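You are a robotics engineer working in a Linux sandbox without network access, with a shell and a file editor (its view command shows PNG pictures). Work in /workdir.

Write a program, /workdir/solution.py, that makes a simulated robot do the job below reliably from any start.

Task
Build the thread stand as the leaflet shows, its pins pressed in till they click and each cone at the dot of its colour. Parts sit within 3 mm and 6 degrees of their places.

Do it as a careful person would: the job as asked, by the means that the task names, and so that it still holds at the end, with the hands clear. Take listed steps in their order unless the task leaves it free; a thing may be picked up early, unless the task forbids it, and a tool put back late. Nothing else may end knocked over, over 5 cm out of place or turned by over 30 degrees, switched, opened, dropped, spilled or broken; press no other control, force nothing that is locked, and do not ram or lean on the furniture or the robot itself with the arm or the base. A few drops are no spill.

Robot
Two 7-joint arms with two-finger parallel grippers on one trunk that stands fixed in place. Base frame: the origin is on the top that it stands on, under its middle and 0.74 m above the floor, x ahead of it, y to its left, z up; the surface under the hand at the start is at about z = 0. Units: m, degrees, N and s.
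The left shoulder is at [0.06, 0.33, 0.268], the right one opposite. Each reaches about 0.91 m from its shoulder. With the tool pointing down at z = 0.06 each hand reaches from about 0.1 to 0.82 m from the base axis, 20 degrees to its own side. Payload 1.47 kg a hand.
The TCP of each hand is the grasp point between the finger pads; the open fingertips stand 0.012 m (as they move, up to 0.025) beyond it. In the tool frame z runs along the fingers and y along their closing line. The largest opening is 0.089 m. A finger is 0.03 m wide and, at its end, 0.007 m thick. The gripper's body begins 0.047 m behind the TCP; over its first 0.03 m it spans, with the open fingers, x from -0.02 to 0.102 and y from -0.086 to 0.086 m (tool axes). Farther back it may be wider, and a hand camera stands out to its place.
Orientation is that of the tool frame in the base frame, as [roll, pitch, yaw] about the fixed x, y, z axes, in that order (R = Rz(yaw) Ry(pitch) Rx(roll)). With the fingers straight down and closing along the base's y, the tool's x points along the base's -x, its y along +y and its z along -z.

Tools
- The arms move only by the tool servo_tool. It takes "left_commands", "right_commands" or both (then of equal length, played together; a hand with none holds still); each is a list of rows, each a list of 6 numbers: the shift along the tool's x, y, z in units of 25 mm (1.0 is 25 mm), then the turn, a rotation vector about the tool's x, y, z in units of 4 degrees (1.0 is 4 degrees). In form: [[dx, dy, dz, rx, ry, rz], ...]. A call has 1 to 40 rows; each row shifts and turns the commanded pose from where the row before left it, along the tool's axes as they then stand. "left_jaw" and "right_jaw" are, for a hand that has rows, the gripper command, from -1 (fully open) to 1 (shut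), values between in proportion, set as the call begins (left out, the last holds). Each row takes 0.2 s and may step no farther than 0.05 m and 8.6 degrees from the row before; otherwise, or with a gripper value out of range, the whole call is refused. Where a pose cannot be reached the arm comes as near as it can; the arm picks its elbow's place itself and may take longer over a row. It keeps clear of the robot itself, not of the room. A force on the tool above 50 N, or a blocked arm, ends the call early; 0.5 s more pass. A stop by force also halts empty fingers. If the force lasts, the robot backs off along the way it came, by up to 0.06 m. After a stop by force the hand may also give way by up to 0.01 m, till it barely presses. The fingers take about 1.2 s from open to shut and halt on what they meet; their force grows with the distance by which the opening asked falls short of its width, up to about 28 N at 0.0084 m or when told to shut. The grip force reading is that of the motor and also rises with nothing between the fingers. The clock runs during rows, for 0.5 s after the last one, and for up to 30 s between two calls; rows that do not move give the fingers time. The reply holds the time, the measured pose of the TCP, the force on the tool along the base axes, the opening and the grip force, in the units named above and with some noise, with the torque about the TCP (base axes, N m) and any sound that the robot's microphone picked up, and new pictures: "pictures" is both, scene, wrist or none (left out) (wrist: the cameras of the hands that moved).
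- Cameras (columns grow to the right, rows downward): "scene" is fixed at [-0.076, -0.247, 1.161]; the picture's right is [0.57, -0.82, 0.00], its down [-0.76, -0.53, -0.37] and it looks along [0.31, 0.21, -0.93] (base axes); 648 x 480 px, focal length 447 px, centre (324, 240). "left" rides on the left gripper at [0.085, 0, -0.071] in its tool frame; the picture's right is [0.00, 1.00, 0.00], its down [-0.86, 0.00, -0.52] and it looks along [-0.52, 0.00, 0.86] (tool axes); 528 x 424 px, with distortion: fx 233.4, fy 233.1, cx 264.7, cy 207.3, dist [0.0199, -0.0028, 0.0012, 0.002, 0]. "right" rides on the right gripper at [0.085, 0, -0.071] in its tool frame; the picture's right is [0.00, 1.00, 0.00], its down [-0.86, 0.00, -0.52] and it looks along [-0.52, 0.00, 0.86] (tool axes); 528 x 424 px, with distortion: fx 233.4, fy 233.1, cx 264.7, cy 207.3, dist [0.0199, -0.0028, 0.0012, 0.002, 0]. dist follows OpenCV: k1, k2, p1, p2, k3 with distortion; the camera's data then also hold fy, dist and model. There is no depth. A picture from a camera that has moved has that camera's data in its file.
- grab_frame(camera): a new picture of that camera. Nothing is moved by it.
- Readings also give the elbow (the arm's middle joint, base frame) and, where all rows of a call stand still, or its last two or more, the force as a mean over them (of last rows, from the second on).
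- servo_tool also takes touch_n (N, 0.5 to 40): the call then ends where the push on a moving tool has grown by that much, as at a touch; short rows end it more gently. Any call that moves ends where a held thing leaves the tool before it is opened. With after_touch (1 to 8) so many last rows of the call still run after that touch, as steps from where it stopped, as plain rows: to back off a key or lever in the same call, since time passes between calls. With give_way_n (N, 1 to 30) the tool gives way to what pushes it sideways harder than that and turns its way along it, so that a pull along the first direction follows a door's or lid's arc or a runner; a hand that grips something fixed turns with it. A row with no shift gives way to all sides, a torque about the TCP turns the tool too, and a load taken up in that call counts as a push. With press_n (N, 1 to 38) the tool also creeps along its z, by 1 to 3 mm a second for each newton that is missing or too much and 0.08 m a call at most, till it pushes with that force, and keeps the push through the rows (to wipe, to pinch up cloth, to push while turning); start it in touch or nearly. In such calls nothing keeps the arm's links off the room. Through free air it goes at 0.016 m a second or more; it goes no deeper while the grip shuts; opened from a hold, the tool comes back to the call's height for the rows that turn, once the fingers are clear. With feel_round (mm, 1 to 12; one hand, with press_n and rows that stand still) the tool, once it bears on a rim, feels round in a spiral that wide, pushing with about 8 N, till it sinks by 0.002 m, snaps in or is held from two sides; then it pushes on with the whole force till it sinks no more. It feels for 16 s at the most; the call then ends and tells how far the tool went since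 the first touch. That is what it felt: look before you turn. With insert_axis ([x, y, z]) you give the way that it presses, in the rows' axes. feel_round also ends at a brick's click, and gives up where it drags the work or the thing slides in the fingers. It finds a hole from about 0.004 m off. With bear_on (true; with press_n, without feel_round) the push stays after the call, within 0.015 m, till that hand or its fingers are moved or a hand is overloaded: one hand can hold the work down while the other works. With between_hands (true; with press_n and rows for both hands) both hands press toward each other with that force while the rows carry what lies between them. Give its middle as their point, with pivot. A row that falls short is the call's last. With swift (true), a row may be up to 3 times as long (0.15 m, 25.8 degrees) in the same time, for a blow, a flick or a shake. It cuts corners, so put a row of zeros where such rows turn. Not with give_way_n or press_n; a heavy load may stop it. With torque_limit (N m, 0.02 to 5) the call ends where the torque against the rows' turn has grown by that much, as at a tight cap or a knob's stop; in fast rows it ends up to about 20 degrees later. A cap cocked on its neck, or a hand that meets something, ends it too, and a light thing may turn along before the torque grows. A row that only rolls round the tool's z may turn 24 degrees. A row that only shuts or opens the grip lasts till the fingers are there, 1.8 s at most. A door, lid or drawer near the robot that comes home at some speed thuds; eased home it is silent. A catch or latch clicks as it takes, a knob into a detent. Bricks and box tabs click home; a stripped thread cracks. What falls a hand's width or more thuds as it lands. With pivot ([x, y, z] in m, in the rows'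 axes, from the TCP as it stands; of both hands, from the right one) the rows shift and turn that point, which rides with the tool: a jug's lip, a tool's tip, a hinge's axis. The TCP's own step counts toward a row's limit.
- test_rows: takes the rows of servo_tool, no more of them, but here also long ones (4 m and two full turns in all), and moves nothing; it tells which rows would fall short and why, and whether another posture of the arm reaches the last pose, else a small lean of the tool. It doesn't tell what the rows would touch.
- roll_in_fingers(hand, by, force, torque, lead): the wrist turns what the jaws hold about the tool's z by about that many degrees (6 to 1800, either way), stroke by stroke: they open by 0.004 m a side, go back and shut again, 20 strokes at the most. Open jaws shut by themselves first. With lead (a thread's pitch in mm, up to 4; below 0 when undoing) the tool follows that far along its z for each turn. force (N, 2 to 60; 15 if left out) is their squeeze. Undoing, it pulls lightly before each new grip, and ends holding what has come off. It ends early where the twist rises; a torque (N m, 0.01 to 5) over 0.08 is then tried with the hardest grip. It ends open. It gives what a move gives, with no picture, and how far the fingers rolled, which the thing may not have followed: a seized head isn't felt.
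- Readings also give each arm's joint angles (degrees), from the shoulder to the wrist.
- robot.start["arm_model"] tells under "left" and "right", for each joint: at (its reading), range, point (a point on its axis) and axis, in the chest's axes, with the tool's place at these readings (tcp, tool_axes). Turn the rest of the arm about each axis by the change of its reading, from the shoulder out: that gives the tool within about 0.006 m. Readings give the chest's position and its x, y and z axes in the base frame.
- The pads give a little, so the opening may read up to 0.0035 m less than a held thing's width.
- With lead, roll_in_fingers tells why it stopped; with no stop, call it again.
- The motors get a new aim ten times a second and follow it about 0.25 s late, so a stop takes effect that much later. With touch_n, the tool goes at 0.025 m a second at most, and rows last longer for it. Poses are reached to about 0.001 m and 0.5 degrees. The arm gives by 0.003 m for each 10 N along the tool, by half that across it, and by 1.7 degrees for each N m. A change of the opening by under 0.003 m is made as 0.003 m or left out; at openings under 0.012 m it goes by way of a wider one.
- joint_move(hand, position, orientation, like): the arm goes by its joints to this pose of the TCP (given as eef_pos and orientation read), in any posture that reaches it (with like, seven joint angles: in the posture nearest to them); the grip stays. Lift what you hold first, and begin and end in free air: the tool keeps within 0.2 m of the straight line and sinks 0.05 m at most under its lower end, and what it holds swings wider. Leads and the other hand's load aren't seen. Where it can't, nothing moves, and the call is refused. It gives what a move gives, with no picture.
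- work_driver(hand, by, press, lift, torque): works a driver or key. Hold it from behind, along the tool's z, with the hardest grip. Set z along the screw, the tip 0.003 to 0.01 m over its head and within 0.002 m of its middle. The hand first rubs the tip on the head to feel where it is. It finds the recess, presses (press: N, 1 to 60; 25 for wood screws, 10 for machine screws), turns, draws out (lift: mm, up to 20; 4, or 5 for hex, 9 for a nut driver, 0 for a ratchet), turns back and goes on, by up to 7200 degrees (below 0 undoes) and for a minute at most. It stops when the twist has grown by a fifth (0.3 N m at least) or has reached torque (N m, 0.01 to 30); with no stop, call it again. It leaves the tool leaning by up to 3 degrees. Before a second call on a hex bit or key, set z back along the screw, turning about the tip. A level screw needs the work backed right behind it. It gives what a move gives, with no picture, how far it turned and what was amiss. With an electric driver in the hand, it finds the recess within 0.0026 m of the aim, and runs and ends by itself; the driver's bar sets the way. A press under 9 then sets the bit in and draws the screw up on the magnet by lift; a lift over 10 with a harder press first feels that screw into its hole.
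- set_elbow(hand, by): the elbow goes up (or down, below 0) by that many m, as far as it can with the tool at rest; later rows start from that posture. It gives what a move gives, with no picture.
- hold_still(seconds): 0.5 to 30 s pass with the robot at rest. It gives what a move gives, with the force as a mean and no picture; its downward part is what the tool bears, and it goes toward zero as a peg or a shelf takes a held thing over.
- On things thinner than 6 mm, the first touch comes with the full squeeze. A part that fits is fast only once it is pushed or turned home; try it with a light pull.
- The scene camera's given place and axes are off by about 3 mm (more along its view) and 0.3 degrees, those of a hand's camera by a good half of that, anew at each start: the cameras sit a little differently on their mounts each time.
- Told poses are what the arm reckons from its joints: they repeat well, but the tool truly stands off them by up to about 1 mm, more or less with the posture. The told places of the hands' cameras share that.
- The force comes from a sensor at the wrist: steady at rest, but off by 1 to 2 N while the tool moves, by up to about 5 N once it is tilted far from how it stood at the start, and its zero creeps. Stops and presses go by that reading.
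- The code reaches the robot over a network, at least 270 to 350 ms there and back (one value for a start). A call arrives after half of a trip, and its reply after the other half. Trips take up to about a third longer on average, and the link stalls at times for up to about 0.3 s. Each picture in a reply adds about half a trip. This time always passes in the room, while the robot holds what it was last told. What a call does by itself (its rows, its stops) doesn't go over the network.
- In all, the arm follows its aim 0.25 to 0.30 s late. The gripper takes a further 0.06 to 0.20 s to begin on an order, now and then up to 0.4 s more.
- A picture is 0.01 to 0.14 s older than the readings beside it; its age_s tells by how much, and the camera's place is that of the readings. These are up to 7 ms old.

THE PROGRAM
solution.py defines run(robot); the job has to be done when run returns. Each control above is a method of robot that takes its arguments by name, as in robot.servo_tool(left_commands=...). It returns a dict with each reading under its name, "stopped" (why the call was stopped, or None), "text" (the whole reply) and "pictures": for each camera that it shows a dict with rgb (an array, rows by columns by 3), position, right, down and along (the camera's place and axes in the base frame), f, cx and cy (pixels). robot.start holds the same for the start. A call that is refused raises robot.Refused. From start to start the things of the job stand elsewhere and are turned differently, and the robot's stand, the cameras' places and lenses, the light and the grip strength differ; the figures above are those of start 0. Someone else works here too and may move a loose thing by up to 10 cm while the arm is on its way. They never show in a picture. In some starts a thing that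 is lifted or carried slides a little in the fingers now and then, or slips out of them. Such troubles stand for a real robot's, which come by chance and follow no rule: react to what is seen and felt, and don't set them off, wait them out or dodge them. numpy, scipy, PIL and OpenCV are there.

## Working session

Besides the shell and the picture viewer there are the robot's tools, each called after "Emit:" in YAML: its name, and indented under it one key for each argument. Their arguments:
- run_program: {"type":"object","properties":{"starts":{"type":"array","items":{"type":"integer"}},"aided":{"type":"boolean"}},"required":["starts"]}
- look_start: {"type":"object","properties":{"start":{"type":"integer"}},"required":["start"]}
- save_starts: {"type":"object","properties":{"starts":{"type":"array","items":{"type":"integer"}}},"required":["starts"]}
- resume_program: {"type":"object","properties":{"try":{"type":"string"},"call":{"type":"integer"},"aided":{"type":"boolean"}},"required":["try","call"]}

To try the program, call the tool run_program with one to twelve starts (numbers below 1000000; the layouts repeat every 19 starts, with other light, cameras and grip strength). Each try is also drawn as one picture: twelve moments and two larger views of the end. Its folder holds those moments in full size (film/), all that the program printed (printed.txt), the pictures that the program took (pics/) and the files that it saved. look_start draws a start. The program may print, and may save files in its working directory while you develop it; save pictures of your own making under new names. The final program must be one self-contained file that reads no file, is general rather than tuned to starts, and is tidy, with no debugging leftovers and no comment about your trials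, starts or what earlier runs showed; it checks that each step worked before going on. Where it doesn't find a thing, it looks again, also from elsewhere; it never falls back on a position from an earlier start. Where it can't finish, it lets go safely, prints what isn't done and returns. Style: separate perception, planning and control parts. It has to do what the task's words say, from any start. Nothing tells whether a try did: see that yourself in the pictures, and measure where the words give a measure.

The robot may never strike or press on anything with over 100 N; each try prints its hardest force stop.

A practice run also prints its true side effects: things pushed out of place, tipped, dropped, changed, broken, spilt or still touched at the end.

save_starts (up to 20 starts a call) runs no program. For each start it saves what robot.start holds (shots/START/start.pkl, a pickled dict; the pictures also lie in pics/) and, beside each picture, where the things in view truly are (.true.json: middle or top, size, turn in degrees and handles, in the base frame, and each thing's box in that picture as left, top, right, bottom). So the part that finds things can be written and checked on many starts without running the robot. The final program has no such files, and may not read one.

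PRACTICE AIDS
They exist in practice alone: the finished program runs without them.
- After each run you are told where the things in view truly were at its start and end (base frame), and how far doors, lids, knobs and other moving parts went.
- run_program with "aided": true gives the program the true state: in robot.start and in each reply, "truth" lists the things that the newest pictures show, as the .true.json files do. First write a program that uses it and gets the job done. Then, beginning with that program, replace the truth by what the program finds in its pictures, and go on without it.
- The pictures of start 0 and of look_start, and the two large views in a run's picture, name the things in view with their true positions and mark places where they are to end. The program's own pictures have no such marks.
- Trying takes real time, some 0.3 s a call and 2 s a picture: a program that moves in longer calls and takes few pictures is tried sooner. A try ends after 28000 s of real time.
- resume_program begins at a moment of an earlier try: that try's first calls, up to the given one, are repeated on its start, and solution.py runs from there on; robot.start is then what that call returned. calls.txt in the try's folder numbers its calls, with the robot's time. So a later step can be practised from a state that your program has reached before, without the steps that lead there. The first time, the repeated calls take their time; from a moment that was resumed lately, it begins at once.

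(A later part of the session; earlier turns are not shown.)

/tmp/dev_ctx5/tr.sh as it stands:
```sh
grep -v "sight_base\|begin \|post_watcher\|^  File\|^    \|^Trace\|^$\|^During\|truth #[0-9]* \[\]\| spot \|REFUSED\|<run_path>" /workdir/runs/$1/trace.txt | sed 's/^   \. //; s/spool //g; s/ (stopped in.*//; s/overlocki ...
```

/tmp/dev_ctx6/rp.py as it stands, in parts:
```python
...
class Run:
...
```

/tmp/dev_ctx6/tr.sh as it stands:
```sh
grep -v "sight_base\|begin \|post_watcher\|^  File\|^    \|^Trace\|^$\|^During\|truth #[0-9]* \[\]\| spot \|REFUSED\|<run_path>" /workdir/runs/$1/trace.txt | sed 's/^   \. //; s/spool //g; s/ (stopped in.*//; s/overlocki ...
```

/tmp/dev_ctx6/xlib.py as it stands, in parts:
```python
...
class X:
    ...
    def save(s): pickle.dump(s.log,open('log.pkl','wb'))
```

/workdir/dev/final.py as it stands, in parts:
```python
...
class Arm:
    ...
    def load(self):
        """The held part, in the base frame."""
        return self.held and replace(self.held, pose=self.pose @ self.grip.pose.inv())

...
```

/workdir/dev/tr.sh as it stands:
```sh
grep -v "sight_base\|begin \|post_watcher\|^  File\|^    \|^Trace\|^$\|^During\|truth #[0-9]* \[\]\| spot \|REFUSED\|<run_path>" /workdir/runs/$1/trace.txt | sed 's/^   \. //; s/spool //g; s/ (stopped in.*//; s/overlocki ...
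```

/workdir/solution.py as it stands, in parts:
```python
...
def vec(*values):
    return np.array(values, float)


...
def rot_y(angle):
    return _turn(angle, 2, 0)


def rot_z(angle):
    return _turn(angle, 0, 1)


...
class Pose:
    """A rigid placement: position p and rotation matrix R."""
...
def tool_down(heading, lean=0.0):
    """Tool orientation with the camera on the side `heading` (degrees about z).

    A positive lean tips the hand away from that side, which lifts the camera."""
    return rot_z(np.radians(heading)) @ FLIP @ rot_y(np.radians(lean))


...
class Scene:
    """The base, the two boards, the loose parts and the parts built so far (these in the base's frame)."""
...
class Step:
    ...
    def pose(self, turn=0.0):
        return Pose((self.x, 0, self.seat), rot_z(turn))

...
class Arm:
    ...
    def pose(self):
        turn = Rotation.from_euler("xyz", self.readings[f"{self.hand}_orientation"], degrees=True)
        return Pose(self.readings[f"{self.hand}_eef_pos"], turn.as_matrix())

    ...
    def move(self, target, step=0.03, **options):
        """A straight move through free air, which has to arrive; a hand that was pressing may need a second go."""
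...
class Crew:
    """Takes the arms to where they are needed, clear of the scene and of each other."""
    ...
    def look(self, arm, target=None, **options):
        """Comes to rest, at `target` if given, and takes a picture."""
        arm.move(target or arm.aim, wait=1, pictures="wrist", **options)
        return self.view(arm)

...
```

```bash
cd /workdir; sh dev/tr.sh 025_start151 170 | sed -n '/felt pad 4: done/,$p' | head -90
```

```text
felt pad 4: done
#279 sight cone holder/st [365.5 116.4  29. ] s0.87/51 d [-2.9  1.1  0. ] up1.00 TRUE[ 2.5 -1.4  0. ] t0
#280 sight cone holder/st [365.7 116.4  29. ] s0.82/102 d [0.2 0.  0. ] up1.00 TRUE[ 2.3 -1.4  0. ] t0
#281 feel_to 5N left -0.6 z 0.0494 F[-0.6, 0.3, 0.6] w0.0513
#281 take cone holder/st [365.8 116.   28.7] s0.52/50 d [ 0.1 -0.4 -0.3]
#282 close_on left w0.0334 g27.9 lean 0 hold [ 0.  0. 29.] play 0.018
#289 refit_held cone holder d[ 0.3 -1.  -0.6] r[-0.1 -1.3 -0. ] foot[-0.9  0.6  0.6] s0.55/130 TRUE[ 0.8 -1.8 -0.8] t1
#292 feel_to 5N left -0.4 z 0.1456 F[-0.5, 0.1, 0.3] w0.0331
#293 feel_to 5N left 2.7 z 0.0697 F[-0.5, 0.4, 1.2] w0.0331
#296 sight_built cone holder 2v d[0.1 0.6 2.3] tilt 0.4 s0.60/101 TRUE[ 1.4 -1.9  0. ] t0
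cone holder 1: done
#299 sight cone holder/st [365.5 250.1  29. ] s0.85/51 d [-3.   1.2 -0. ] up1.00 TRUE[ 1.5 -1.1  0. ] t0
#300 sight cone holder/st [365.6 250.1  29. ] s0.81/101 d [ 0. -0.  0.] up1.00 TRUE[ 1.4 -1.1 -0. ] t0
#301 feel_to 5N left 0.3 z 0.0503 F[-0.3, 0.1, 0.6] w0.0513
#301 take cone holder/st [365.3 249.8  28.8] s0.58/50 d [-0.3 -0.3 -0.2]
#302 close_on left w0.0331 g27.4 lean 0 hold [ 0.  0. 29.] play 0.018
#309 refit_held cone holder d[-1.  -0.8  0.1] r[ 0.1 -0.4 -0. ] foot[-1.4  0.3 -0.1] s0.54/128 TRUE[ 1.  -1.6  0.2] t1
#312 feel_to 5N left -0.1 z 0.1474 F[-0.5, -0.3, 0.7] w0.0331
#313 feel_to 5N left 1.9 z 0.0704 F[-1.0, 1.1, 3.7] w0.0331
#316 sight_built cone holder 2v d[-0.7  0.6  1.4] tilt 0.7 s0.67/102 TRUE[ 2.1 -1.2  0. ] t0
cone holder 2: done
#318 sight cone holder/st [364.9 317.2  29. ] s0.84/51 d [-3.6  1.2 -0. ] up1.00 TRUE[ 2.1 -1.2  0. ] t0
#319 sight cone holder/st [365.1 316.9  29.2] s0.78/102 d [ 0.2 -0.3  0.2] up1.00 TRUE[ 1.9 -0.9 -0.2] t0
#320 feel_to 5N left -0.0 z 0.0502 F[-0.4, -0.1, 0.7] w0.0513
#320 take cone holder/st [365.2 316.4  28.8] s0.56/50 d [ 0.1 -0.6 -0.4]
#321 close_on left w0.0331 g28.1 lean 0 hold [ 0.  0. 29.] play 0.018
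#328 refit_held cone holder d[-2.7 -0.9  6.9] r[-0.3  8.   0. ] foot[ 1.5  0.3 -6.6] s0.44/123 TRUE[ 0.8 -1.6 -3.3] t1
#331 feel_to 5N left -0.3 z 0.1468 F[-0.2, 0.0, 0.4] w0.0308
#332 feel_to 5N left 12.0 z 0.0801 F[-0.3, -0.1, 1.3] w0.0308
#333 feel_to 12N left 12.0 z 0.0801 F[0.2, -0.6, 0.7] w0.0308
cone holder 3: it does not go all the way down
#334 feel_to 20N left -0.3 z 0.1804 F[-0.4, -0.1, 0.3] w0.0308
#351 refit_held cone holder d[-0.6 -0.1  6.3] r[-0.4  3.4  0. ] foot[ 0.5 -1.  -6.2] s0.36/235 TRUE[ 0.8 -0.7 -3.8] t0
#354 feel_to 5N left -0.2 z 0.1469 F[-0.1, 0.0, 0.1] w0.0308
#355 feel_to 5N left 12.0 z 0.0801 F[0.9, -1.1, 0.4] w0.0308
#356 feel_to 12N left 12.0 z 0.0801 F[0.5, -0.2, 0.8] w0.0308
cone holder 3: it does not go all the way down
#357 feel_to 20N left 0.1 z 0.1800 F[-0.1, -0.1, 0.1] w0.0308
#366 refit_held cone holder d[ 1.5 -0.7 -1.8] r[-1.1 -3.2 -0. ] foot[0.2 0.1 1.9] s0.35/165 TRUE[ -0.1   1.2 -11.7] t2
#369 feel_to 5N left -0.6 z 0.1465 F[-0.1, -0.2, 0.2] w0.0308
#370 feel_to 5N left 12.1 z 0.0802 F[-0.1, 0.1, 0.6] w0.0308
#371 feel_to 12N left 12.1 z 0.0802 F[0.0, -0.3, 0.5] w0.0308
cone holder 3: it does not go all the way down
#372 feel_to 20N left -0.3 z 0.1805 F[-0.1, -0.2, 0.1] w0.0308
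#385 refit_held cone holder d[-0.5 -0.4  0.3] r[-0.2 -0.7  0. ] foot[ 0.8  0.3 -0.3] s0.27/154 TRUE[ 0.3 -0.8 -9.8] t0
#388 feel_to 5N left -0.4 z 0.1467 F[-0.2, -0.3, 0.0] w0.0308
#389 feel_to 5N left 12.2 z 0.0803 F[-0.1, -0.3, 0.9] w0.0308
#390 feel_to 12N left 12.1 z 0.0802 F[-0.1, -0.3, 0.6] w0.0308
cone holder 3: it does not go all the way down
#391 feel_to 20N left -0.5 z 0.1807 F[0.1, -0.3, 0.0] w0.0308
#401 refit_held cone holder d[-0.8 -0.5  1.7] r[-1.   5.5  0. ] foot[-1.9  0.7 -1.5] s0.29/187 TRUE[ 1.6 -0.9 -8.3] t0
#404 feel_to 5N left 0.0 z 0.1471 F[0.2, -0.4, 0.0] w0.0308
#405 feel_to 5N left 11.9 z 0.0800 F[0.1, -0.3, 1.0] w0.0308
#406 feel_to 12N left 12.2 z 0.0803 F[0.2, -0.5, 1.1] w0.0308
cone holder 3: it does not go all the way down
#407 feel_to 20N left -0.4 z 0.1807 F[0.0, -0.4, 0.0] w0.0308
#417 refit_held cone holder d[-1.3  0.3  0.2] r[-0.2  1.6  0. ] foot[ 0.6 -0.2 -0.2] s0.30/161 TRUE[-0.   0.1 -9.9] t1
#420 feel_to 5N left -0.8 z 0.1463 F[0.2, -0.1, 0.0] w0.0308
#421 feel_to 5N left 12.1 z 0.0802 F[0.2, 0.0, 1.0] w0.0308
#422 feel_to 12N left 12.2 z 0.0803 F[1.1, -1.3, 1.1] w0.0308
cone holder 3: it does not go all the way down
#423 feel_to 20N left -0.3 z 0.1806 F[0.3, -0.3, -0.1] w0.0308
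#435 refit_held cone holder d[-1.8  0.2  1.8] r[ 0.3  3.9 -0. ] foot[ 0.2  0.1 -1.8] s0.31/153 TRUE[ 1.7 -0.  -8. ] t1
#438 feel_to 5N left -0.5 z 0.1466 F[0.3, -0.2, 0.1] w0.0308
#439 feel_to 5N left 11.7 z 0.0798 F[0.1, 0.1, 1.0] w0.0308
#440 feel_to 12N left 11.7 z 0.0798 F[0.4, -0.1, 0.6] w0.0308
cone holder 3: it does not go all the way down
#441 feel_to 20N left -1.0 z 0.1808 F[0.2, 0.0, -0.1] w0.0308
#451 refit_held cone holder d[-2.  -0.   2.4] r[ 1.5  3.2 -0. ] foot[-0.8  0.1 -2.3] s0.32/181 TRUE[ 1.6 -0.1 -7.6] t0
#454 feel_to 5N left -0.5 z 0.1466 F[0.2, 0.0, 0.2] w0.0308
#455 feel_to 5N left 11.6 z 0.0797 F[0.4, -0.2, 0.8] w0.0308
#456 feel_to 12N left 11.6 z 0.0797 F[0.4, -0.2, 0.8] w0.0308
cone holder 3: it does not go all the way down
#457 feel_to 20N left 0.1 z 0.1796 F[0.2, -0.2, 0.1] w0.0308
#466 refit_held cone holder d[-0.3 -0.4  1.4] r[ 0.5 -0.9  0. ] foot[-1.  -0.3 -1.4] s0.30/172 TRUE[ 1.3 -0.5 -7.9] t0
#469 feel_to 5N left -0.3 z 0.1468 F[0.3, -0.1, 0.2] w0.0308
#470 feel_to 5N left 11.7 z 0.0798 F[0.4, 0.1, 1.3] w0.0308
#471 feel_to 12N left 11.7 z 0.0798 F[0.3, -0.4, 0.8] w0.0308
cone holder 3: it does not go all the way down
#472 feel_to 20N left -0.7 z 0.1805 F[0.5, -0.3, 0.1] w0.0308
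#482 refit_held cone holder d[-1.4 -0.1  1.9] r[ 0.5  2.6 -0. ] foot[-0.2  0.3 -1.9] s0.27/148 TRUE[  1.2  -1.2 -10.6] t0
#485 feel_to 5N left -0.4 z 0.1467 F[0.7, -0.5, 0.4] w0.03
#486 feel_to 5N left 14.2 z 0.0823 F[1.2, -0.7, 0.7] w0.03
#487 feel_to 12N left 14.1 z 0.0822 F[0.8, -0.4, 0.8] w0.0304
cone holder 3: it does not go all the way down
#488 feel_to 20N left -0.2 z 0.1824 F[0.5, -0.4, 0.3] w0.0304
Giving up: 10 attempts at the cone holder 3 have failed. Not done: cone holder 3, cone holder 4, cone 1, cone 2, cone 3, cone 4, mast, guide.
#491 feel_to 3N left 14.0 z 0.0621 F[0.6, -0.4, 1.1] w0.0304
#494 put_down [329.9 239.9  41. ]
```

View /workdir/runs/025_start151/film.png

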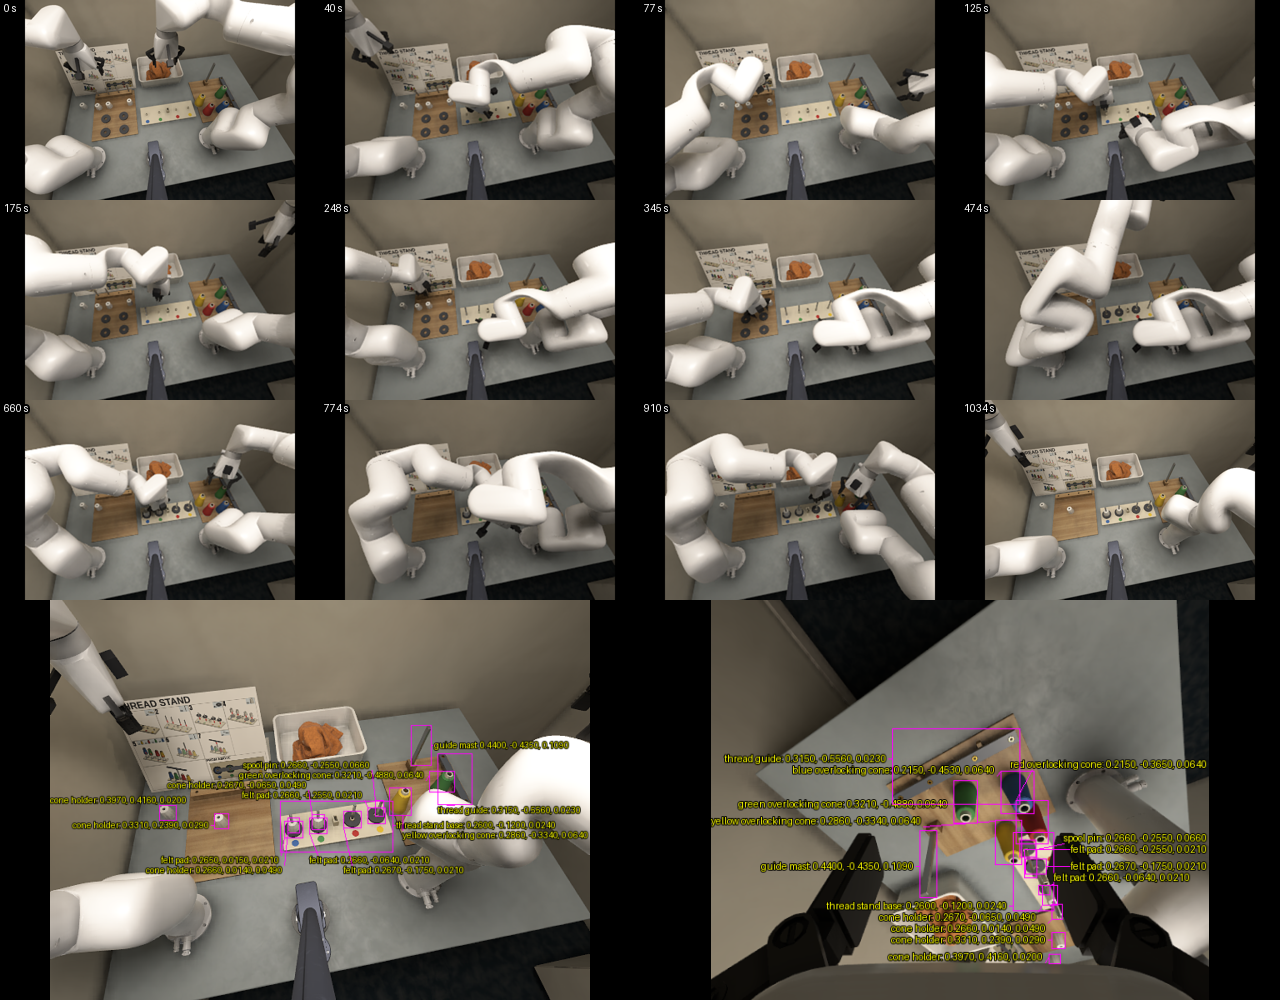

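```bash
cd /workdir; dev/py <<'E'
from rp import *
R=Run('025_start151')
for i,(n,k,r) in enumerate(R.log):
    if isinstance(r,dict) and r.get('stopped') and 'as much as was asked' not in r['stopped']:
        print(i,n,r['time'],r['stopped'][:200])
        if 'sank' not in r['stopped']:
            for j in range(i-3,i+3):
                n2,k2,r2=R.log[j]
                if isinstance(r2,dict): print('   ',j,n2,{a:(np.round(b,3).tolist() if a in('position','orientation','like') else b if not a.endswith('commands') else len(b)) for a,b in k2.items()},r2['left_eef_pos'],r2['left_joint angles'],r2['left_force'],r2['right_eef_pos'])
E
grep -n "begin" runs/025_start151/trace.txt | sed 's/^[0-9]*: *\. //' | sed -n 1,34p
```

```text
63 servo_tool 144.6 stopped in row 3 (left hand): it sank and bears again, or is held from two sides; the commanded pose is now the measured one
104 servo_tool 231.9 stopped in row 3 (left hand): it sank and bears again, or is held from two sides; the commanded pose is now the measured one
127 servo_tool 282.5 stopped in row 3 (left hand): it sank and bears again, or is held from two sides; the commanded pose is now the measured one
241 joint_move 513.5 stopped (left hand): the force on the tool passed its limit at 72 N (the readings are from after the stop); the commanded pose is now the measured one
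    238 joint_move {'hand': 'left', 'position': [0.644, 0.135, 0.78], 'like': [74.279, 21.856, -59.235, 58.194, -70.851, 54.446, 85.484], 'orientation': [42.923, -74.239, 168.419]} [0.6489, 0.1349, 0.7726] [73.4, 22.1, -58.1, 58.9, -72.6, 54.8, 86.9] [5.7, 1.4, -10.1] [0.3136, -0.1625, 0.2454]
    239 joint_move {'hand': 'left', 'position': [0.618, 0.119, 0.82], 'like': [85.135, 21.473, -71.734, 61.809, -80.76, 48.485, 105.233], 'orientation': [43.452, -58.792, 161.855]} [0.6225, 0.1192, 0.8136] [84.3, 21.5, -70.5, 62.5, -82.5, 48.9, 106.0] [4.4, 2.8, -12.2] [0.3135, -0.1625, 0.2454]
    240 joint_move {'hand': 'left', 'position': [0.592, 0.108, 0.852], 'like': [95.992, 21.09, -84.234, 65.424, -90.669, 42.524, 124.982], 'orientation': [42.454, -46.215, 153.999]} [0.6139, 0.1117, 0.8162] [95.9, 20.8, -83.4, 69.7, -92.2, 42.6, 125.1] [12.0, 0.5, -23.7] [0.3137, -0.1625, 0.2452]
    241 joint_move {'hand': 'left', 'position': [0.569, 0.105, 0.873], 'like': [106.848, 20.708, -96.733, 69.039, -100.578, 36.563, 144.73], 'orientation': [41.576, -36.75, 144.375]} [0.5947, 0.1079, 0.8307] [106.8, 22.1, -97.5, 74.3, -101.9, 35.8, 145.4] [-4.4, 2.0, -2.3] [0.3134, -0.1624, 0.2456]
    242 joint_move {'hand': 'left', 'position': [0.631, 0.084, 0.728], 'like': [109.766, 25.848, -102.814, 84.918, -107.547, 22.716, 146.558], 'orientation': [34.917, -59.004, 148.555]} [0.6317, 0.0834, 0.7281] [109.8, 25.4, -102.3, 84.9, -108.3, 23.3, 146.8] [-0.8, 0.6, 0.3] [0.3135, -0.1626, 0.2455]
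    243 joint_move {'hand': 'left', 'position': [0.644, 0.089, 0.614], 'like': [112.733, 29.596, -108.127, 95.537, -113.194, 9.632, 147.715], 'orientation': [32.062, -76.47, 149.132]} [0.644, 0.0895, 0.6145] [118.5, 23.0, -107.8, 97.2, -113.4, 16.1, 141.4] [-0.7, 0.6, 0.4] [0.3135, -0.1626, 0.2455]
#38 begin left cost 0.9 q[-19.  -1. -10.  52.  -0.  53. -79.]
#44 begin left cost 0.3 q[-44. -17. -12.  42.  -4.  59. -53.]
#67 begin left cost 0.3 q[-24.  -6.   3.  46.   0.  53. -51.]
#75 begin left cost 0.5 q[-42.  -4. -20.  56.  -2.  60. -41.]
#108 begin left cost 0.3 q[ -6. -10.  -6.  43.  -1.  52. -61.]
#114 begin left cost 0.6 q[-61.  15.  -8.  79.   2.  64. -50.]
#131 begin left cost 0.6 q[  1. -11.  -3.  41.  -1.  52. -31.]
#137 begin left cost 2.1 q[-67.  30.  -5. 101.   2.  71. -32.]
#154 begin left cost 1.1 q[-24. -37. -13.  22.  -9.  58. -60.]
#160 begin left cost 0.4 q[ -29.  -16.  -27.   39.   -9.   54. -110.]
#178 begin left cost 2.1 q[ 30. -42. -56.  33. 142. -65. -89.]
#184 begin left cost 1.3 q[  73.  -47. -106.   86.  134.  -76.  -65.]
#197 begin left cost 1.6 q[ 77. -50. -61.  34. 135. -71. -64.]
#204 begin left cost 2.9 q[ 100.  -57. -144.  134.  151.  -84.    5.]
#248 begin left cost 2.6 q[-125.   56.  138.   20.  144.  -72. -149.]
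#261 begin left cost 5.2 q[ -79.   32.   11.   98.   -6.   66. -148.]
#278 begin left cost 0.7 q[ -45.  -14.   10.   39.    3.   52. -107.]
#284 begin left cost 0.3 q[ -75.  -17.   17.   41.    6.   57. -102.]
#298 begin left cost 0.4 q[-19. -26.   4.  28.   2.  54. -87.]
#304 begin left cost 0.7 q[-43.  -3. -19.  54.  -1.  57. -82.]
#317 begin left cost 0.5 q[ -9. -28.   6.  27.   3.  55. -75.]
#323 begin left cost 0.7 q[-60.  16.  -9.  77.   3.  62. -49.]
#335 begin left cost 0.1 q[-66.  16.  -3.  77.   1.  62.  -8.]
#358 begin left cost 0.2 q[-59.  16. -10.  77.   3.  62.  30.]
#373 begin left cost 0.1 q[-62.  16.  -7.  77.   2.  62.  71.]
#392 begin left cost 0.2 q[-60.  16.  -8.  78.   3.  62. 130.]
#409 begin left cost 0.5 q[-28.  22. -46.  78.  17.  64. 160.]
#426 begin left cost 0.7 q[-57.  16. -12.  78.   4.  62. -91.]
#442 begin left cost 0.2 q[ -67.   16.   -1.   77.    0.   62. -128.]
#458 begin left cost 1.5 q[ -66.   16.   -2.   77.    0.   62. -128.]
#473 begin left cost 1.6 q[-72.  16.   4.  77.  -1.  61. -87.]
#489 begin left cost 0.8 q[  -9.  -36.   -9.   25.   -6.   61. -104.]
```

```bash
cd /workdir; grep -n -B1 -A6 "^UNKNOWN_ROOM\|^AROUND_PIN_BOARD" dev/p3b_parts.py | head -40; grep -n "JOINT_COST =\|JOINT_LOW =\|JOINT_HIGH =\|LINK_PAIRS =" -A1 dev/p2_arm.py; dev/py <<'E'
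from rp import *
R=Run('025_start151')
for i in range(203,262):
    n,k,r=R.log[i]
    if isinstance(r,dict): print(i,n[:5],k.get('hand','')[:1],np.round(r['left_eef_pos'],2),np.round(r['left_joint angles']).astype(int),np.round(k['like']).astype(int) if 'like' in k and np.abs(np.array(k['like'])-r[k['hand']+'_joint angles']).max()>12 else '')
    else: print(i,n,'refused')
E
sh dev/tr.sh 025_start151 120 | sed -n '/felt pad 2: done/,/felt pad 4: done/p' | grep -v "sight\|feel_to"
```

```text
131-TABLE_WIDTH_FROM_PIN_BOARD = 0.975
132:AROUND_PIN_BOARD = [
133-    block((-2, 0.3, -1), (2, 2, 2)),  # side wall
134-    block((0.435, -2, -1), (2, 2, 2)),  # front wall
135-    Solid(Pose((0.281, 0.045, 0.125), rot_y(0.55)), vec(0.02, 0.22, 0.165)),  # leaflet
136-    block((0.172, -0.48, 0), (0.435, -0.19, 0.11)),  # tub
137-    block((0.153, -0.497, 0.05), (0.435, -0.172, 0.088))]  # its rim
138-HEAD_POST = ([drum(0.05, 0, 0.09, (0.003, 0)), block((-0.13, -0.031, 0.088), (0.076, 0.031, 0.118)),
--
140-              drum(0.11, 0.69, 0.91, (-0.16, 0))])
141:UNKNOWN_ROOM = [block((-2, -2, -1), (-0.3, 2, 2)), block((-2, -2, -1), (-0.14, 2, 0.25)),
142-                block((-2, -2, -1), (0, -0.7, 2)), block((-2, -2, -1), (2, -0.92, 2)), block((-2, -2, 0.95), (2, 2, 2))]
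143-COLUMNS = [drum(0.064, 0, 0.02, SHOULDER[hand][:2]) for hand in HANDS]
144-
145-
146-@dataclass(eq=False)
147-class Thing:
8:JOINT_LOW = np.radians([-175, -116, -175, -1, -175, -95, -175])
9:JOINT_HIGH = np.radians([175, 118, 175, 183, 175, 178, 175])
10:JOINT_COST = vec(1.0, 1.5, 1.0, 1.0, 0.6, 0.6, 0.35)
11-UPPER_ARM, FOREARM, WRIST = vec(0.0525, 0, 0.293), vec(0.0775, 0, -0.3425), vec(0.076, 0, -0.247)
--
36:LINK_PAIRS = {(0, 3): 0.014, (0, 4): 0.014, (0, 5): 0.02, (0, 6): 0.022, (1, 4): 0.014, (1, 5): 0.014,
37-              (1, 6): 0.014, (2, 5): 0.014, (2, 6): 0.014, (3, 6): 0.014, (4, 6): 0.014}
203 joint l [0.38 0.04 0.18] [ -96  -52  123   76 -164  -82   17] 
204 joint l [ 0.26 -0.17  0.18] [-100  -57  144   46 -151  -84   -5] 
205 servo  [ 0.26 -0.17  0.18] [-100  -56  144   46 -151  -84   -5] 
206 servo  [ 0.26 -0.17  0.18] [-100  -57  144   46 -151  -84   -5] 
207 servo  [ 0.26 -0.17  0.18] [-100  -57  144   45 -150  -84   -5] 
208 servo  [ 0.26 -0.17  0.17] [-100  -57  144   48 -150  -82   -6] 
209 servo  [ 0.26 -0.17  0.15] [ -99  -57  144   51 -150  -80   -6] 
210 servo  [ 0.26 -0.17  0.16] [-106  -69  143   26 -146  -94   -1] 
211 servo  [ 0.26 -0.17  0.15] [-105  -68  142   30 -146  -92   -2] 
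212 servo  [ 0.26 -0.17  0.14] [-103  -66  142   36 -146  -89   -4] 
213 servo  [ 0.26 -0.17  0.07] [-100  -68  141   46 -144  -80   -8] 
214 servo  [ 0.26 -0.17  0.07] [-100  -68  141   46 -144  -80   -8] 
215 servo  [ 0.27 -0.18  0.13] [-106  -72  136   26 -139  -93   -3] 
216 servo  [ 0.27 -0.17  0.16] [-105  -70  133   26 -137  -95   -4] 
217 servo  [ 0.27 -0.17  0.17] [-103  -67  133   31 -138  -94   -5] 
218 joint l [ 0.37 -0.36  0.29] [-93 -61 106  49 -95 -49  -8] 
219 joint l [ 0.41 -0.38  0.37] [-90 -57 104  56 -86 -35 -12] 
220 joint l [ 0.47 -0.36  0.46] [-87 -55  98  62 -75 -24 -14] 
221 joint l [ 0.52 -0.31  0.55] [-85 -52  94  65 -70 -11 -11] 
222 joint l [ 0.56 -0.23  0.62] [-82 -50  88  70 -60   0 -11] 
223 joint l [ 0.59 -0.12  0.68] [-79 -48  81  76 -47  12 -16] 
224 joint l [ 0.61 -0.    0.7 ] [-77 -46  76  81 -38  24 -16] 
225 joint l [0.61 0.12 0.69] [-74 -44  70  86 -29  36 -17] 
226 joint l [0.59 0.22 0.65] [-70 -41  65  91 -20  48 -17] 
227 joint l [0.56 0.3  0.58] [-67 -38  59  96 -10  59 -18] 
228 joint l [0.52 0.34 0.51] [-64 -36  52 101  -1  71 -18] 
229 joint l [0.42 0.33 0.39] [-58 -32  40 111  20  94 -21] 
230 joint r [0.42 0.33 0.39] [-58 -32  40 111  20  94 -20] 
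231 servo  [0.42 0.33 0.39] [-58 -32  40 111  20  94 -20] 
232 joint r [0.42 0.33 0.39] [-58 -32  40 111  20  94 -20] 
233 servo  [0.42 0.33 0.39] [-58 -32  40 111  20  94 -20] 
234 joint l [0.69 0.18 0.6 ] [ 30  24  -7  42 -32  79   6] 
235 joint l [0.69 0.17 0.64] [ 41  24 -21  46 -42  73  26] 
236 joint l [0.68 0.17 0.68] [ 52  22 -34  51 -51  66  46] 
237 joint l [0.67 0.15 0.73] [ 63  22 -45  55 -62  61  66] 
238 joint l [0.65 0.13 0.77] [ 73  22 -58  59 -73  55  87] 
239 joint l [0.62 0.12 0.81] [ 84  22 -70  62 -82  49 106] 
240 joint l [0.61 0.11 0.82] [ 96  21 -83  70 -92  43 125] 
241 joint l [0.59 0.11 0.83] [ 107   22  -98   74 -102   36  145] 
242 joint l [0.63 0.08 0.73] [ 110   25 -102   85 -108   23  147] 
243 joint l [0.64 0.09 0.61] [ 118   23 -108   97 -113   16  141] 
244 joint l [0.63 0.12 0.5 ] [ 118   31 -114  108 -115   -1  143] 
245 joint l [0.58 0.16 0.4 ] [ 118   38 -120  118 -118  -17  143] 
246 joint l [0.51 0.21 0.31] [ 119   44 -124  129 -124  -32  145] 
247 joint l [0.41 0.25 0.24] [ 121   48 -129  139 -130  -46  147] 
248 joint l [0.19 0.27 0.17] [ 125   56 -138  160 -144  -72  149] 
249 servo  [0.19 0.27 0.17] [ 125   56 -138  160 -144  -72  149] 
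250 servo  [0.19 0.27 0.09] [ 125   49 -127  170 -133  -56  144] 
251 servo  [0.19 0.27 0.03] [ 118   37 -116  174 -122  -40  137] 
252 servo  [0.19 0.27 0.03] [ 117   37 -115  173 -123  -40  137] 
253 servo  [0.19 0.27 0.18] [ 126   58 -140  160 -145  -74  149] 
254 joint r [0.19 0.27 0.18] [ 125   58 -140  160 -145  -74  149] 
255 joint l [0.28 0.13 0.16] [ 125   40 -118  150 -117  -63  154] 
256 joint l [ 0.46 -0.01  0.18] [115  33 -92 132 -90 -26 155] 
257 joint l [ 0.51 -0.07  0.2 ] [110  34 -78 125 -66 -11 147] 
258 joint l [ 0.53 -0.12  0.21] [104  34 -66 116 -54   4 150] 
259 joint l [ 0.52 -0.16  0.2 ] [ 97  34 -52 107 -41  20 151] 
260 joint l [ 0.47 -0.19  0.18] [ 92  34 -40  99 -24  35 149] 
261 joint l [ 0.26 -0.25  0.18] [ 79  32 -11  82   6  66 148] 
felt pad 2: done
#200 take felt pad/st [277.7 271.3  13.2] s0.71/41 d [-0.  -0.2 -0.3]
#201 close_on left w0.0502 g4.2 lean 0 hold [0. 0. 4.] play 0.018
#209 refit_held felt pad d[-3.6 -0.6  6. ] r[ 0.1 -4.6  0. ] foot[ 1.4 -3.7 -5.9] s0.63/99 TRUE[-0.9  2.6  6. ] t1
felt pad 3: done
felt pad 4: the left arm was stopped (stopped (left hand): the force on the tool passed its limit at 72 N (the readings 
#251 take felt pad/st [189.2 271.5  12.9] s0.74/42 d [-0.1  0.1 -0.1]
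#252 close_on left w0.0502 g4.2 lean 0 hold [0. 0. 4.] play 0.018
#270 refit_held felt pad d[-0.1 -0.5  1.1] r[-1.  -0.5 -0. ] foot[-0.4 -0.1 -1.1] s0.46/164 TRUE[ 1.  -0.5  1.6] t0
felt pad 4: done
```

```bash
cd /workdir; cat dev/mk.sh; cat > dev/xup.py <<'E'
def run(robot):
    crew = Crew(robot, Scene())
    for arm in crew.arms:
        s = 1 if arm.hand == "left" else -1
        R = rot_y(np.radians(-80)) @ tool_down(0) if False else rot_y(np.radians(-80)) @ np.diag([-1., 1, -1])
        try:
            arm.move(Pose(arm.pose.p * vec(1, 1, 0) + vec(0, 0, 0.42), arm.pose.R))
            crew.look(arm, Pose((0.5, 0.2 if s > 0 else -0.25, 0.45), R))
            crew.look(arm, Pose((0.5, 0.2 if s > 0 else -0.25, 0.45), rot_z(-s * 0.6) @ R))
        except Stuck as e:
            print(e)
            crew.look(arm)
E
sh dev/mk.sh xup.py; tail -30 solution.py | head -40
```

```text
cd /workdir/dev
cat p0_head.py p1_geom.py p2_arm.py p3a_view.py p3b_parts.py p3c_find.py p3d_scene.py p4_plan.py p4b_grips.py p5_control.py p5b_crew.py p6_survey.py p7_job.py > final.py
if [ "$1" = final ]; then cp final.py ../solution.py; else cat final.py dbg.py $1 > ../solution.py; fi
python3 -m pyflakes final.py 2>/dev/null; python3 -c "import final"
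    def _strip(s,r):
        r=dict(r); r['pictures']={k:{a:b for a,b in v.items() if a!='rgb'} for k,v in (r.get('pictures') or {}).items()}; return r
    def __getattr__(s,n):
        def f(**k):
            try: r=getattr(s._r,n)(**k)
            except s.Refused as e:
                s.log.append((n,k,str(e))); print('   REFUSED',n,e); raise
            s.log.append((n,k,s._strip(r))); return r
        return f
def run(robot):
    import io,contextlib
    r=_Rec(robot); t=_tm.process_time(); out=io.StringIO()
    with contextlib.redirect_stdout(out):
        try: _run(r)
        except Exception: print(_tb.format_exc())
    _pk.dump(r.log,open('log.pkl','wb')); open('trace.txt','w').write(out.getvalue())
    L=[l for l in out.getvalue().splitlines() if not l.startswith('   ') and not l.endswith(': done')]
    print('\n'.join(l[:110] for l in L[-4:]),'cpu',round(_tm.process_time()-t))
def run(robot):
    crew = Crew(robot, Scene())
    for arm in crew.arms:
        s = 1 if arm.hand == "left" else -1
        R = rot_y(np.radians(-80)) @ tool_down(0) if False else rot_y(np.radians(-80)) @ np.diag([-1., 1, -1])
        try:
            arm.move(Pose(arm.pose.p * vec(1, 1, 0) + vec(0, 0, 0.42), arm.pose.R))
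            crew.look(arm, Pose((0.5, 0.2 if s > 0 else -0.25, 0.45), R))
            crew.look(arm, Pose((0.5, 0.2 if s > 0 else -0.25, 0.45), rot_z(-s * 0.6) @ R))
        except Stuck as e:
            print(e)
            crew.look(arm)
```

Emit:
run_program:
  starts: [151,0,9]
  aided: true

```text
start 151: the program ran to its end; ended at 13 s after 6 calls; force stops 0; side effects: none; picture: runs/026_start151/film.png
truly, at the start (base frame, m): thread stand base middle [0.26, -0.12, 0.024], turned -90.0 degrees; felt pad middle [0.195, 0.27, 0.013], turned -90.0 degrees; cone holder middle [0.37, 0.315, 0.029], turned -90.0 degrees; blue overlocking cone middle [0.215, -0.453, 0.064], turned 165.0 degrees; felt pad middle [0.195, 0.16, 0.013], turned -90.0 degrees; cone holder middle [0.37, 0.248, 0.029], turned -90.0 degrees; green overlocking cone middle [0.321, -0.488, 0.064], turned -124.0 degrees; felt pad middle [0.283, 0.27, 0.013], turned -90.0 degrees; cone holder middle [0.397, 0.416, 0.02], turned 154.0 degrees; red overlocking cone middle [0.215, -0.365, 0.064], turned -90.0 degrees; felt pad middle [0.283, 0.16, 0.013], turned -90.0 degrees; cone holder middle [0.37, 0.114, 0.029], turned -90.0 degrees; yellow overlocking cone middle [0.286, -0.334, 0.064], turned -1.0 degrees; guide mast middle [0.44, -0.435, 0.109], turned -90.0 degrees; thread guide middle [0.315, -0.556, 0.023], turned 0.0 degrees; spool pin middle [0.45, 0.315, 0.057], turned -90.0 degrees
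truly, at the end (base frame, m): thread stand base middle [0.26, -0.12, 0.024], turned -90.0 degrees; felt pad middle [0.195, 0.27, 0.013], turned -90.0 degrees; cone holder middle [0.37, 0.315, 0.029], turned -90.0 degrees; blue overlocking cone middle [0.215, -0.453, 0.064], turned 165.0 degrees; felt pad middle [0.195, 0.16, 0.013], turned -90.0 degrees; cone holder middle [0.37, 0.248, 0.029], turned -90.0 degrees; green overlocking cone middle [0.321, -0.488, 0.064], turned -124.0 degrees; felt pad middle [0.283, 0.27, 0.013], turned -90.0 degrees; cone holder middle [0.397, 0.416, 0.02], turned 154.0 degrees; red overlocking cone middle [0.215, -0.365, 0.064], turned -90.0 degrees; felt pad middle [0.283, 0.16, 0.013], turned -90.0 degrees; cone holder middle [0.37, 0.114, 0.029], turned -90.0 degrees; yellow overlocking cone middle [0.286, -0.334, 0.064], turned -1.0 degrees; guide mast middle [0.44, -0.435, 0.109], turned -90.0 degrees; thread guide middle [0.315, -0.556, 0.023], turned 0.0 degrees; spool pin middle [0.45, 0.315, 0.057], turned -90.0 degrees
the left hand did not get where it should (stopped in row 6 (left hand): the arm was blocked (forearm on something outside); the commanded pose is now the measured one)

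start 0: the program ran to its end; ended at 13 s after 6 calls; force stops 0; side effects: none; picture: runs/026_start0/film.png
truly, at the start (base frame, m): thread stand base middle [0.245, -0.028, 0.024], turned -18.0 degrees; felt pad middle [0.245, 0.32, 0.013], turned -90.0 degrees; cone holder middle [0.42, 0.365, 0.029], turned -90.0 degrees; felt pad middle [0.245, 0.21, 0.013], turned -90.0 degrees; cone holder middle [0.42, 0.298, 0.029], turned -90.0 degrees; green overlocking cone middle [0.375, -0.415, 0.064], turned -90.0 degrees; felt pad middle [0.333, 0.32, 0.013], turned -90.0 degrees; cone holder middle [0.474, 0.454, 0.02], turned -111.0 degrees; felt pad middle [0.333, 0.21, 0.013], turned -90.0 degrees; cone holder middle [0.42, 0.164, 0.029], turned -90.0 degrees; yellow overlocking cone middle [0.378, -0.345, 0.064], turned 93.0 degrees; guide mast middle [0.49, -0.385, 0.109], turned -90.0 degrees; thread guide middle [0.266, -0.526, 0.022], turned 18.0 degrees; spool pin middle [0.5, 0.365, 0.057], turned -90.0 degrees; spool pin middle [0.5, 0.298, 0.057], turned -90.0 degrees; spool pin middle [0.5, 0.231, 0.057], turned -90.0 degrees
truly, at the end (base frame, m): thread stand base middle [0.245, -0.028, 0.024], turned -18.0 degrees; felt pad middle [0.245, 0.32, 0.013], turned -90.0 degrees; cone holder middle [0.42, 0.365, 0.029], turned -90.0 degrees; blue overlocking cone middle [0.142, -0.42, 0.022], turned -79.0 degrees; felt pad middle [0.245, 0.21, 0.013], turned -90.0 degrees; cone holder middle [0.42, 0.298, 0.029], turned -90.0 degrees; green overlocking cone middle [0.375, -0.415, 0.064], turned -90.0 degrees; felt pad middle [0.333, 0.32, 0.013], turned -90.0 degrees; cone holder middle [0.474, 0.454, 0.02], turned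 -111.0 degrees; red overlocking cone middle [0.265, -0.315, 0.064], turned -90.0 degrees; felt pad middle [0.333, 0.21, 0.013], turned -90.0 degrees; cone holder middle [0.42, 0.164, 0.029], turned -90.0 degrees; yellow overlocking cone middle [0.378, -0.345, 0.064], turned 93.0 degrees; guide mast middle [0.49, -0.385, 0.109], turned -90.0 degrees; thread guide middle [0.266, -0.526, 0.022], turned 18.0 degrees; spool pin middle [0.5, 0.365, 0.057], turned -90.0 degrees
the left hand did not get where it should (stopped in row 6 (left hand): the arm was blocked; the commanded pose is now the measured one)

start 9: the program ran to its end; ended at 16 s after 6 calls; force stops 0; side effects: none; picture: runs/026_start9/film.png
truly, at the start (base frame, m): thread stand base middle [0.304, 0.1, 0.024], turned 150.0 degrees; felt pad middle [0.245, 0.52, 0.013], turned -90.0 degrees; cone holder middle [0.455, 0.663, 0.02], turned 150.0 degrees; felt pad middle [0.245, 0.41, 0.013], turned -90.0 degrees; cone holder middle [0.42, 0.498, 0.029], turned -90.0 degrees; green overlocking cone middle [0.348, -0.218, 0.064], turned 98.0 degrees; felt pad middle [0.333, 0.52, 0.013], turned -90.0 degrees; cone holder middle [0.42, 0.431, 0.029], turned -90.0 degrees; felt pad middle [0.333, 0.41, 0.013], turned -90.0 degrees; cone holder middle [0.42, 0.364, 0.029], turned -90.0 degrees; yellow overlocking cone middle [0.375, -0.115, 0.064], turned -90.0 degrees; guide mast middle [0.49, -0.185, 0.109], turned -90.0 degrees; thread guide middle [0.318, -0.334, 0.022], turned 156.0 degrees; spool pin middle [0.5, 0.565, 0.057], turned -90.0 degrees; spool pin middle [0.5, 0.498, 0.057], turned -90.0 degrees; spool pin middle [0.5, 0.431, 0.057], turned -90.0 degrees
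truly, at the end (base frame, m): thread stand base middle [0.304, 0.1, 0.024], turned 150.0 degrees; felt pad middle [0.245, 0.52, 0.013], turned -90.0 degrees; cone holder middle [0.455, 0.663, 0.02], turned 150.0 degrees; blue overlocking cone middle [0.109, -0.162, 0.055], turned -82.0 degrees; felt pad middle [0.245, 0.41, 0.013], turned -90.0 degrees; cone holder middle [0.42, 0.498, 0.029], turned -90.0 degrees; green overlocking cone middle [0.348, -0.218, 0.064], turned 98.0 degrees; felt pad middle [0.333, 0.52, 0.013], turned -90.0 degrees; cone holder middle [0.42, 0.431, 0.029], turned -90.0 degrees; red overlocking cone middle [0.265, -0.115, 0.064], turned -90.0 degrees; felt pad middle [0.333, 0.41, 0.013], turned -90.0 degrees; cone holder middle [0.42, 0.364, 0.029], turned -90.0 degrees; yellow overlocking cone middle [0.375, -0.115, 0.064], turned -90.0 degrees; guide mast middle [0.49, -0.185, 0.109], turned -90.0 degrees; thread guide middle [0.318, -0.334, 0.022], turned 156.0 degrees; spool pin middle [0.5, 0.565, 0.057], turned -90.0 degrees
```

```bash
cd /workdir; sh dev/mk.sh final; ls runs/026_start*/pics/*.png | tr '\n' ' '; python3 - <<'E'
from PIL import Image, ImageDraw
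import glob,json
fs=[f for s in (151,0,9) for f in sorted(glob.glob(f'runs/026_start{s}/pics/*.png')) if '000_' not in f]
im=Image.new('RGB',(528*3,424*((len(fs)+2)//3)))
for i,f in enumerate(fs):
    p=Image.open(f).convert('RGB'); ImageDraw.Draw(p).text((5,5),f[5:],fill=(255,255,0)); im.paste(p,((i%3)*528,(i//3)*424))
    j=json.load(open(f[:-3]+'json')); print(f,j['position'],j['along'])
im.save('view/a.png')
E
```

```text
runs/026_start0/pics/000_left.png runs/026_start0/pics/000_right.png runs/026_start0/pics/000_scene.png runs/026_start0/pics/002_left.png runs/026_start0/pics/003_left.png runs/026_start0/pics/006_right.png runs/026_start0/pics/007_right.png runs/026_start151/pics/000_left.png runs/026_start151/pics/000_right.png runs/026_start151/pics/000_scene.png runs/026_start151/pics/002_left.png runs/026_start151/pics/003_left.png runs/026_start151/pics/006_right.png runs/026_start151/pics/007_right.png runs/026_start9/pics/000_left.png runs/026_start9/pics/000_right.png runs/026_start9/pics/000_scene.png runs/026_start9/pics/002_left.png runs/026_start9/pics/004_left.png runs/026_start9/pics/006_right.png runs/026_start9/pics/008_right.png runs/026_start151/pics/002_left.png [0.32, 0.2284, 0.459] [0.82, 0.0033, -0.5723]
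runs/026_start151/pics/003_left.png [0.3201, 0.2285, 0.4591] [0.8197, 0.003, -0.5728]
runs/026_start151/pics/006_right.png [0.4147, -0.2496, 0.3785] [0.9334, -0.0029, 0.3587]
runs/026_start151/pics/007_right.png [0.4299, -0.2978, 0.3787] [0.7674, 0.5283, 0.3633]
runs/026_start0/pics/002_left.png [0.3166, 0.2332, 0.4556] [0.8423, 0.0018, -0.5391]
runs/026_start0/pics/003_left.png [0.3166, 0.2332, 0.4556] [0.842, 0.0022, -0.5395]
runs/026_start0/pics/006_right.png [0.4145, -0.2508, 0.3787] [0.9326, 0.0018, 0.361]
runs/026_start0/pics/007_right.png [0.4302, -0.2982, 0.3788] [0.7681, 0.5258, 0.3655]
runs/026_start9/pics/002_left.png [0.4152, 0.2002, 0.3787] [0.9343, -0.0008, 0.3566]
runs/026_start9/pics/004_left.png [0.4304, 0.2485, 0.3787] [0.7694, -0.5286, 0.3586]
runs/026_start9/pics/006_right.png [0.4162, -0.2499, 0.3796] [0.9311, 0.0052, 0.3646]
runs/026_start9/pics/008_right.png [0.4311, -0.298, 0.3788] [0.768, 0.5259, 0.3653]
```

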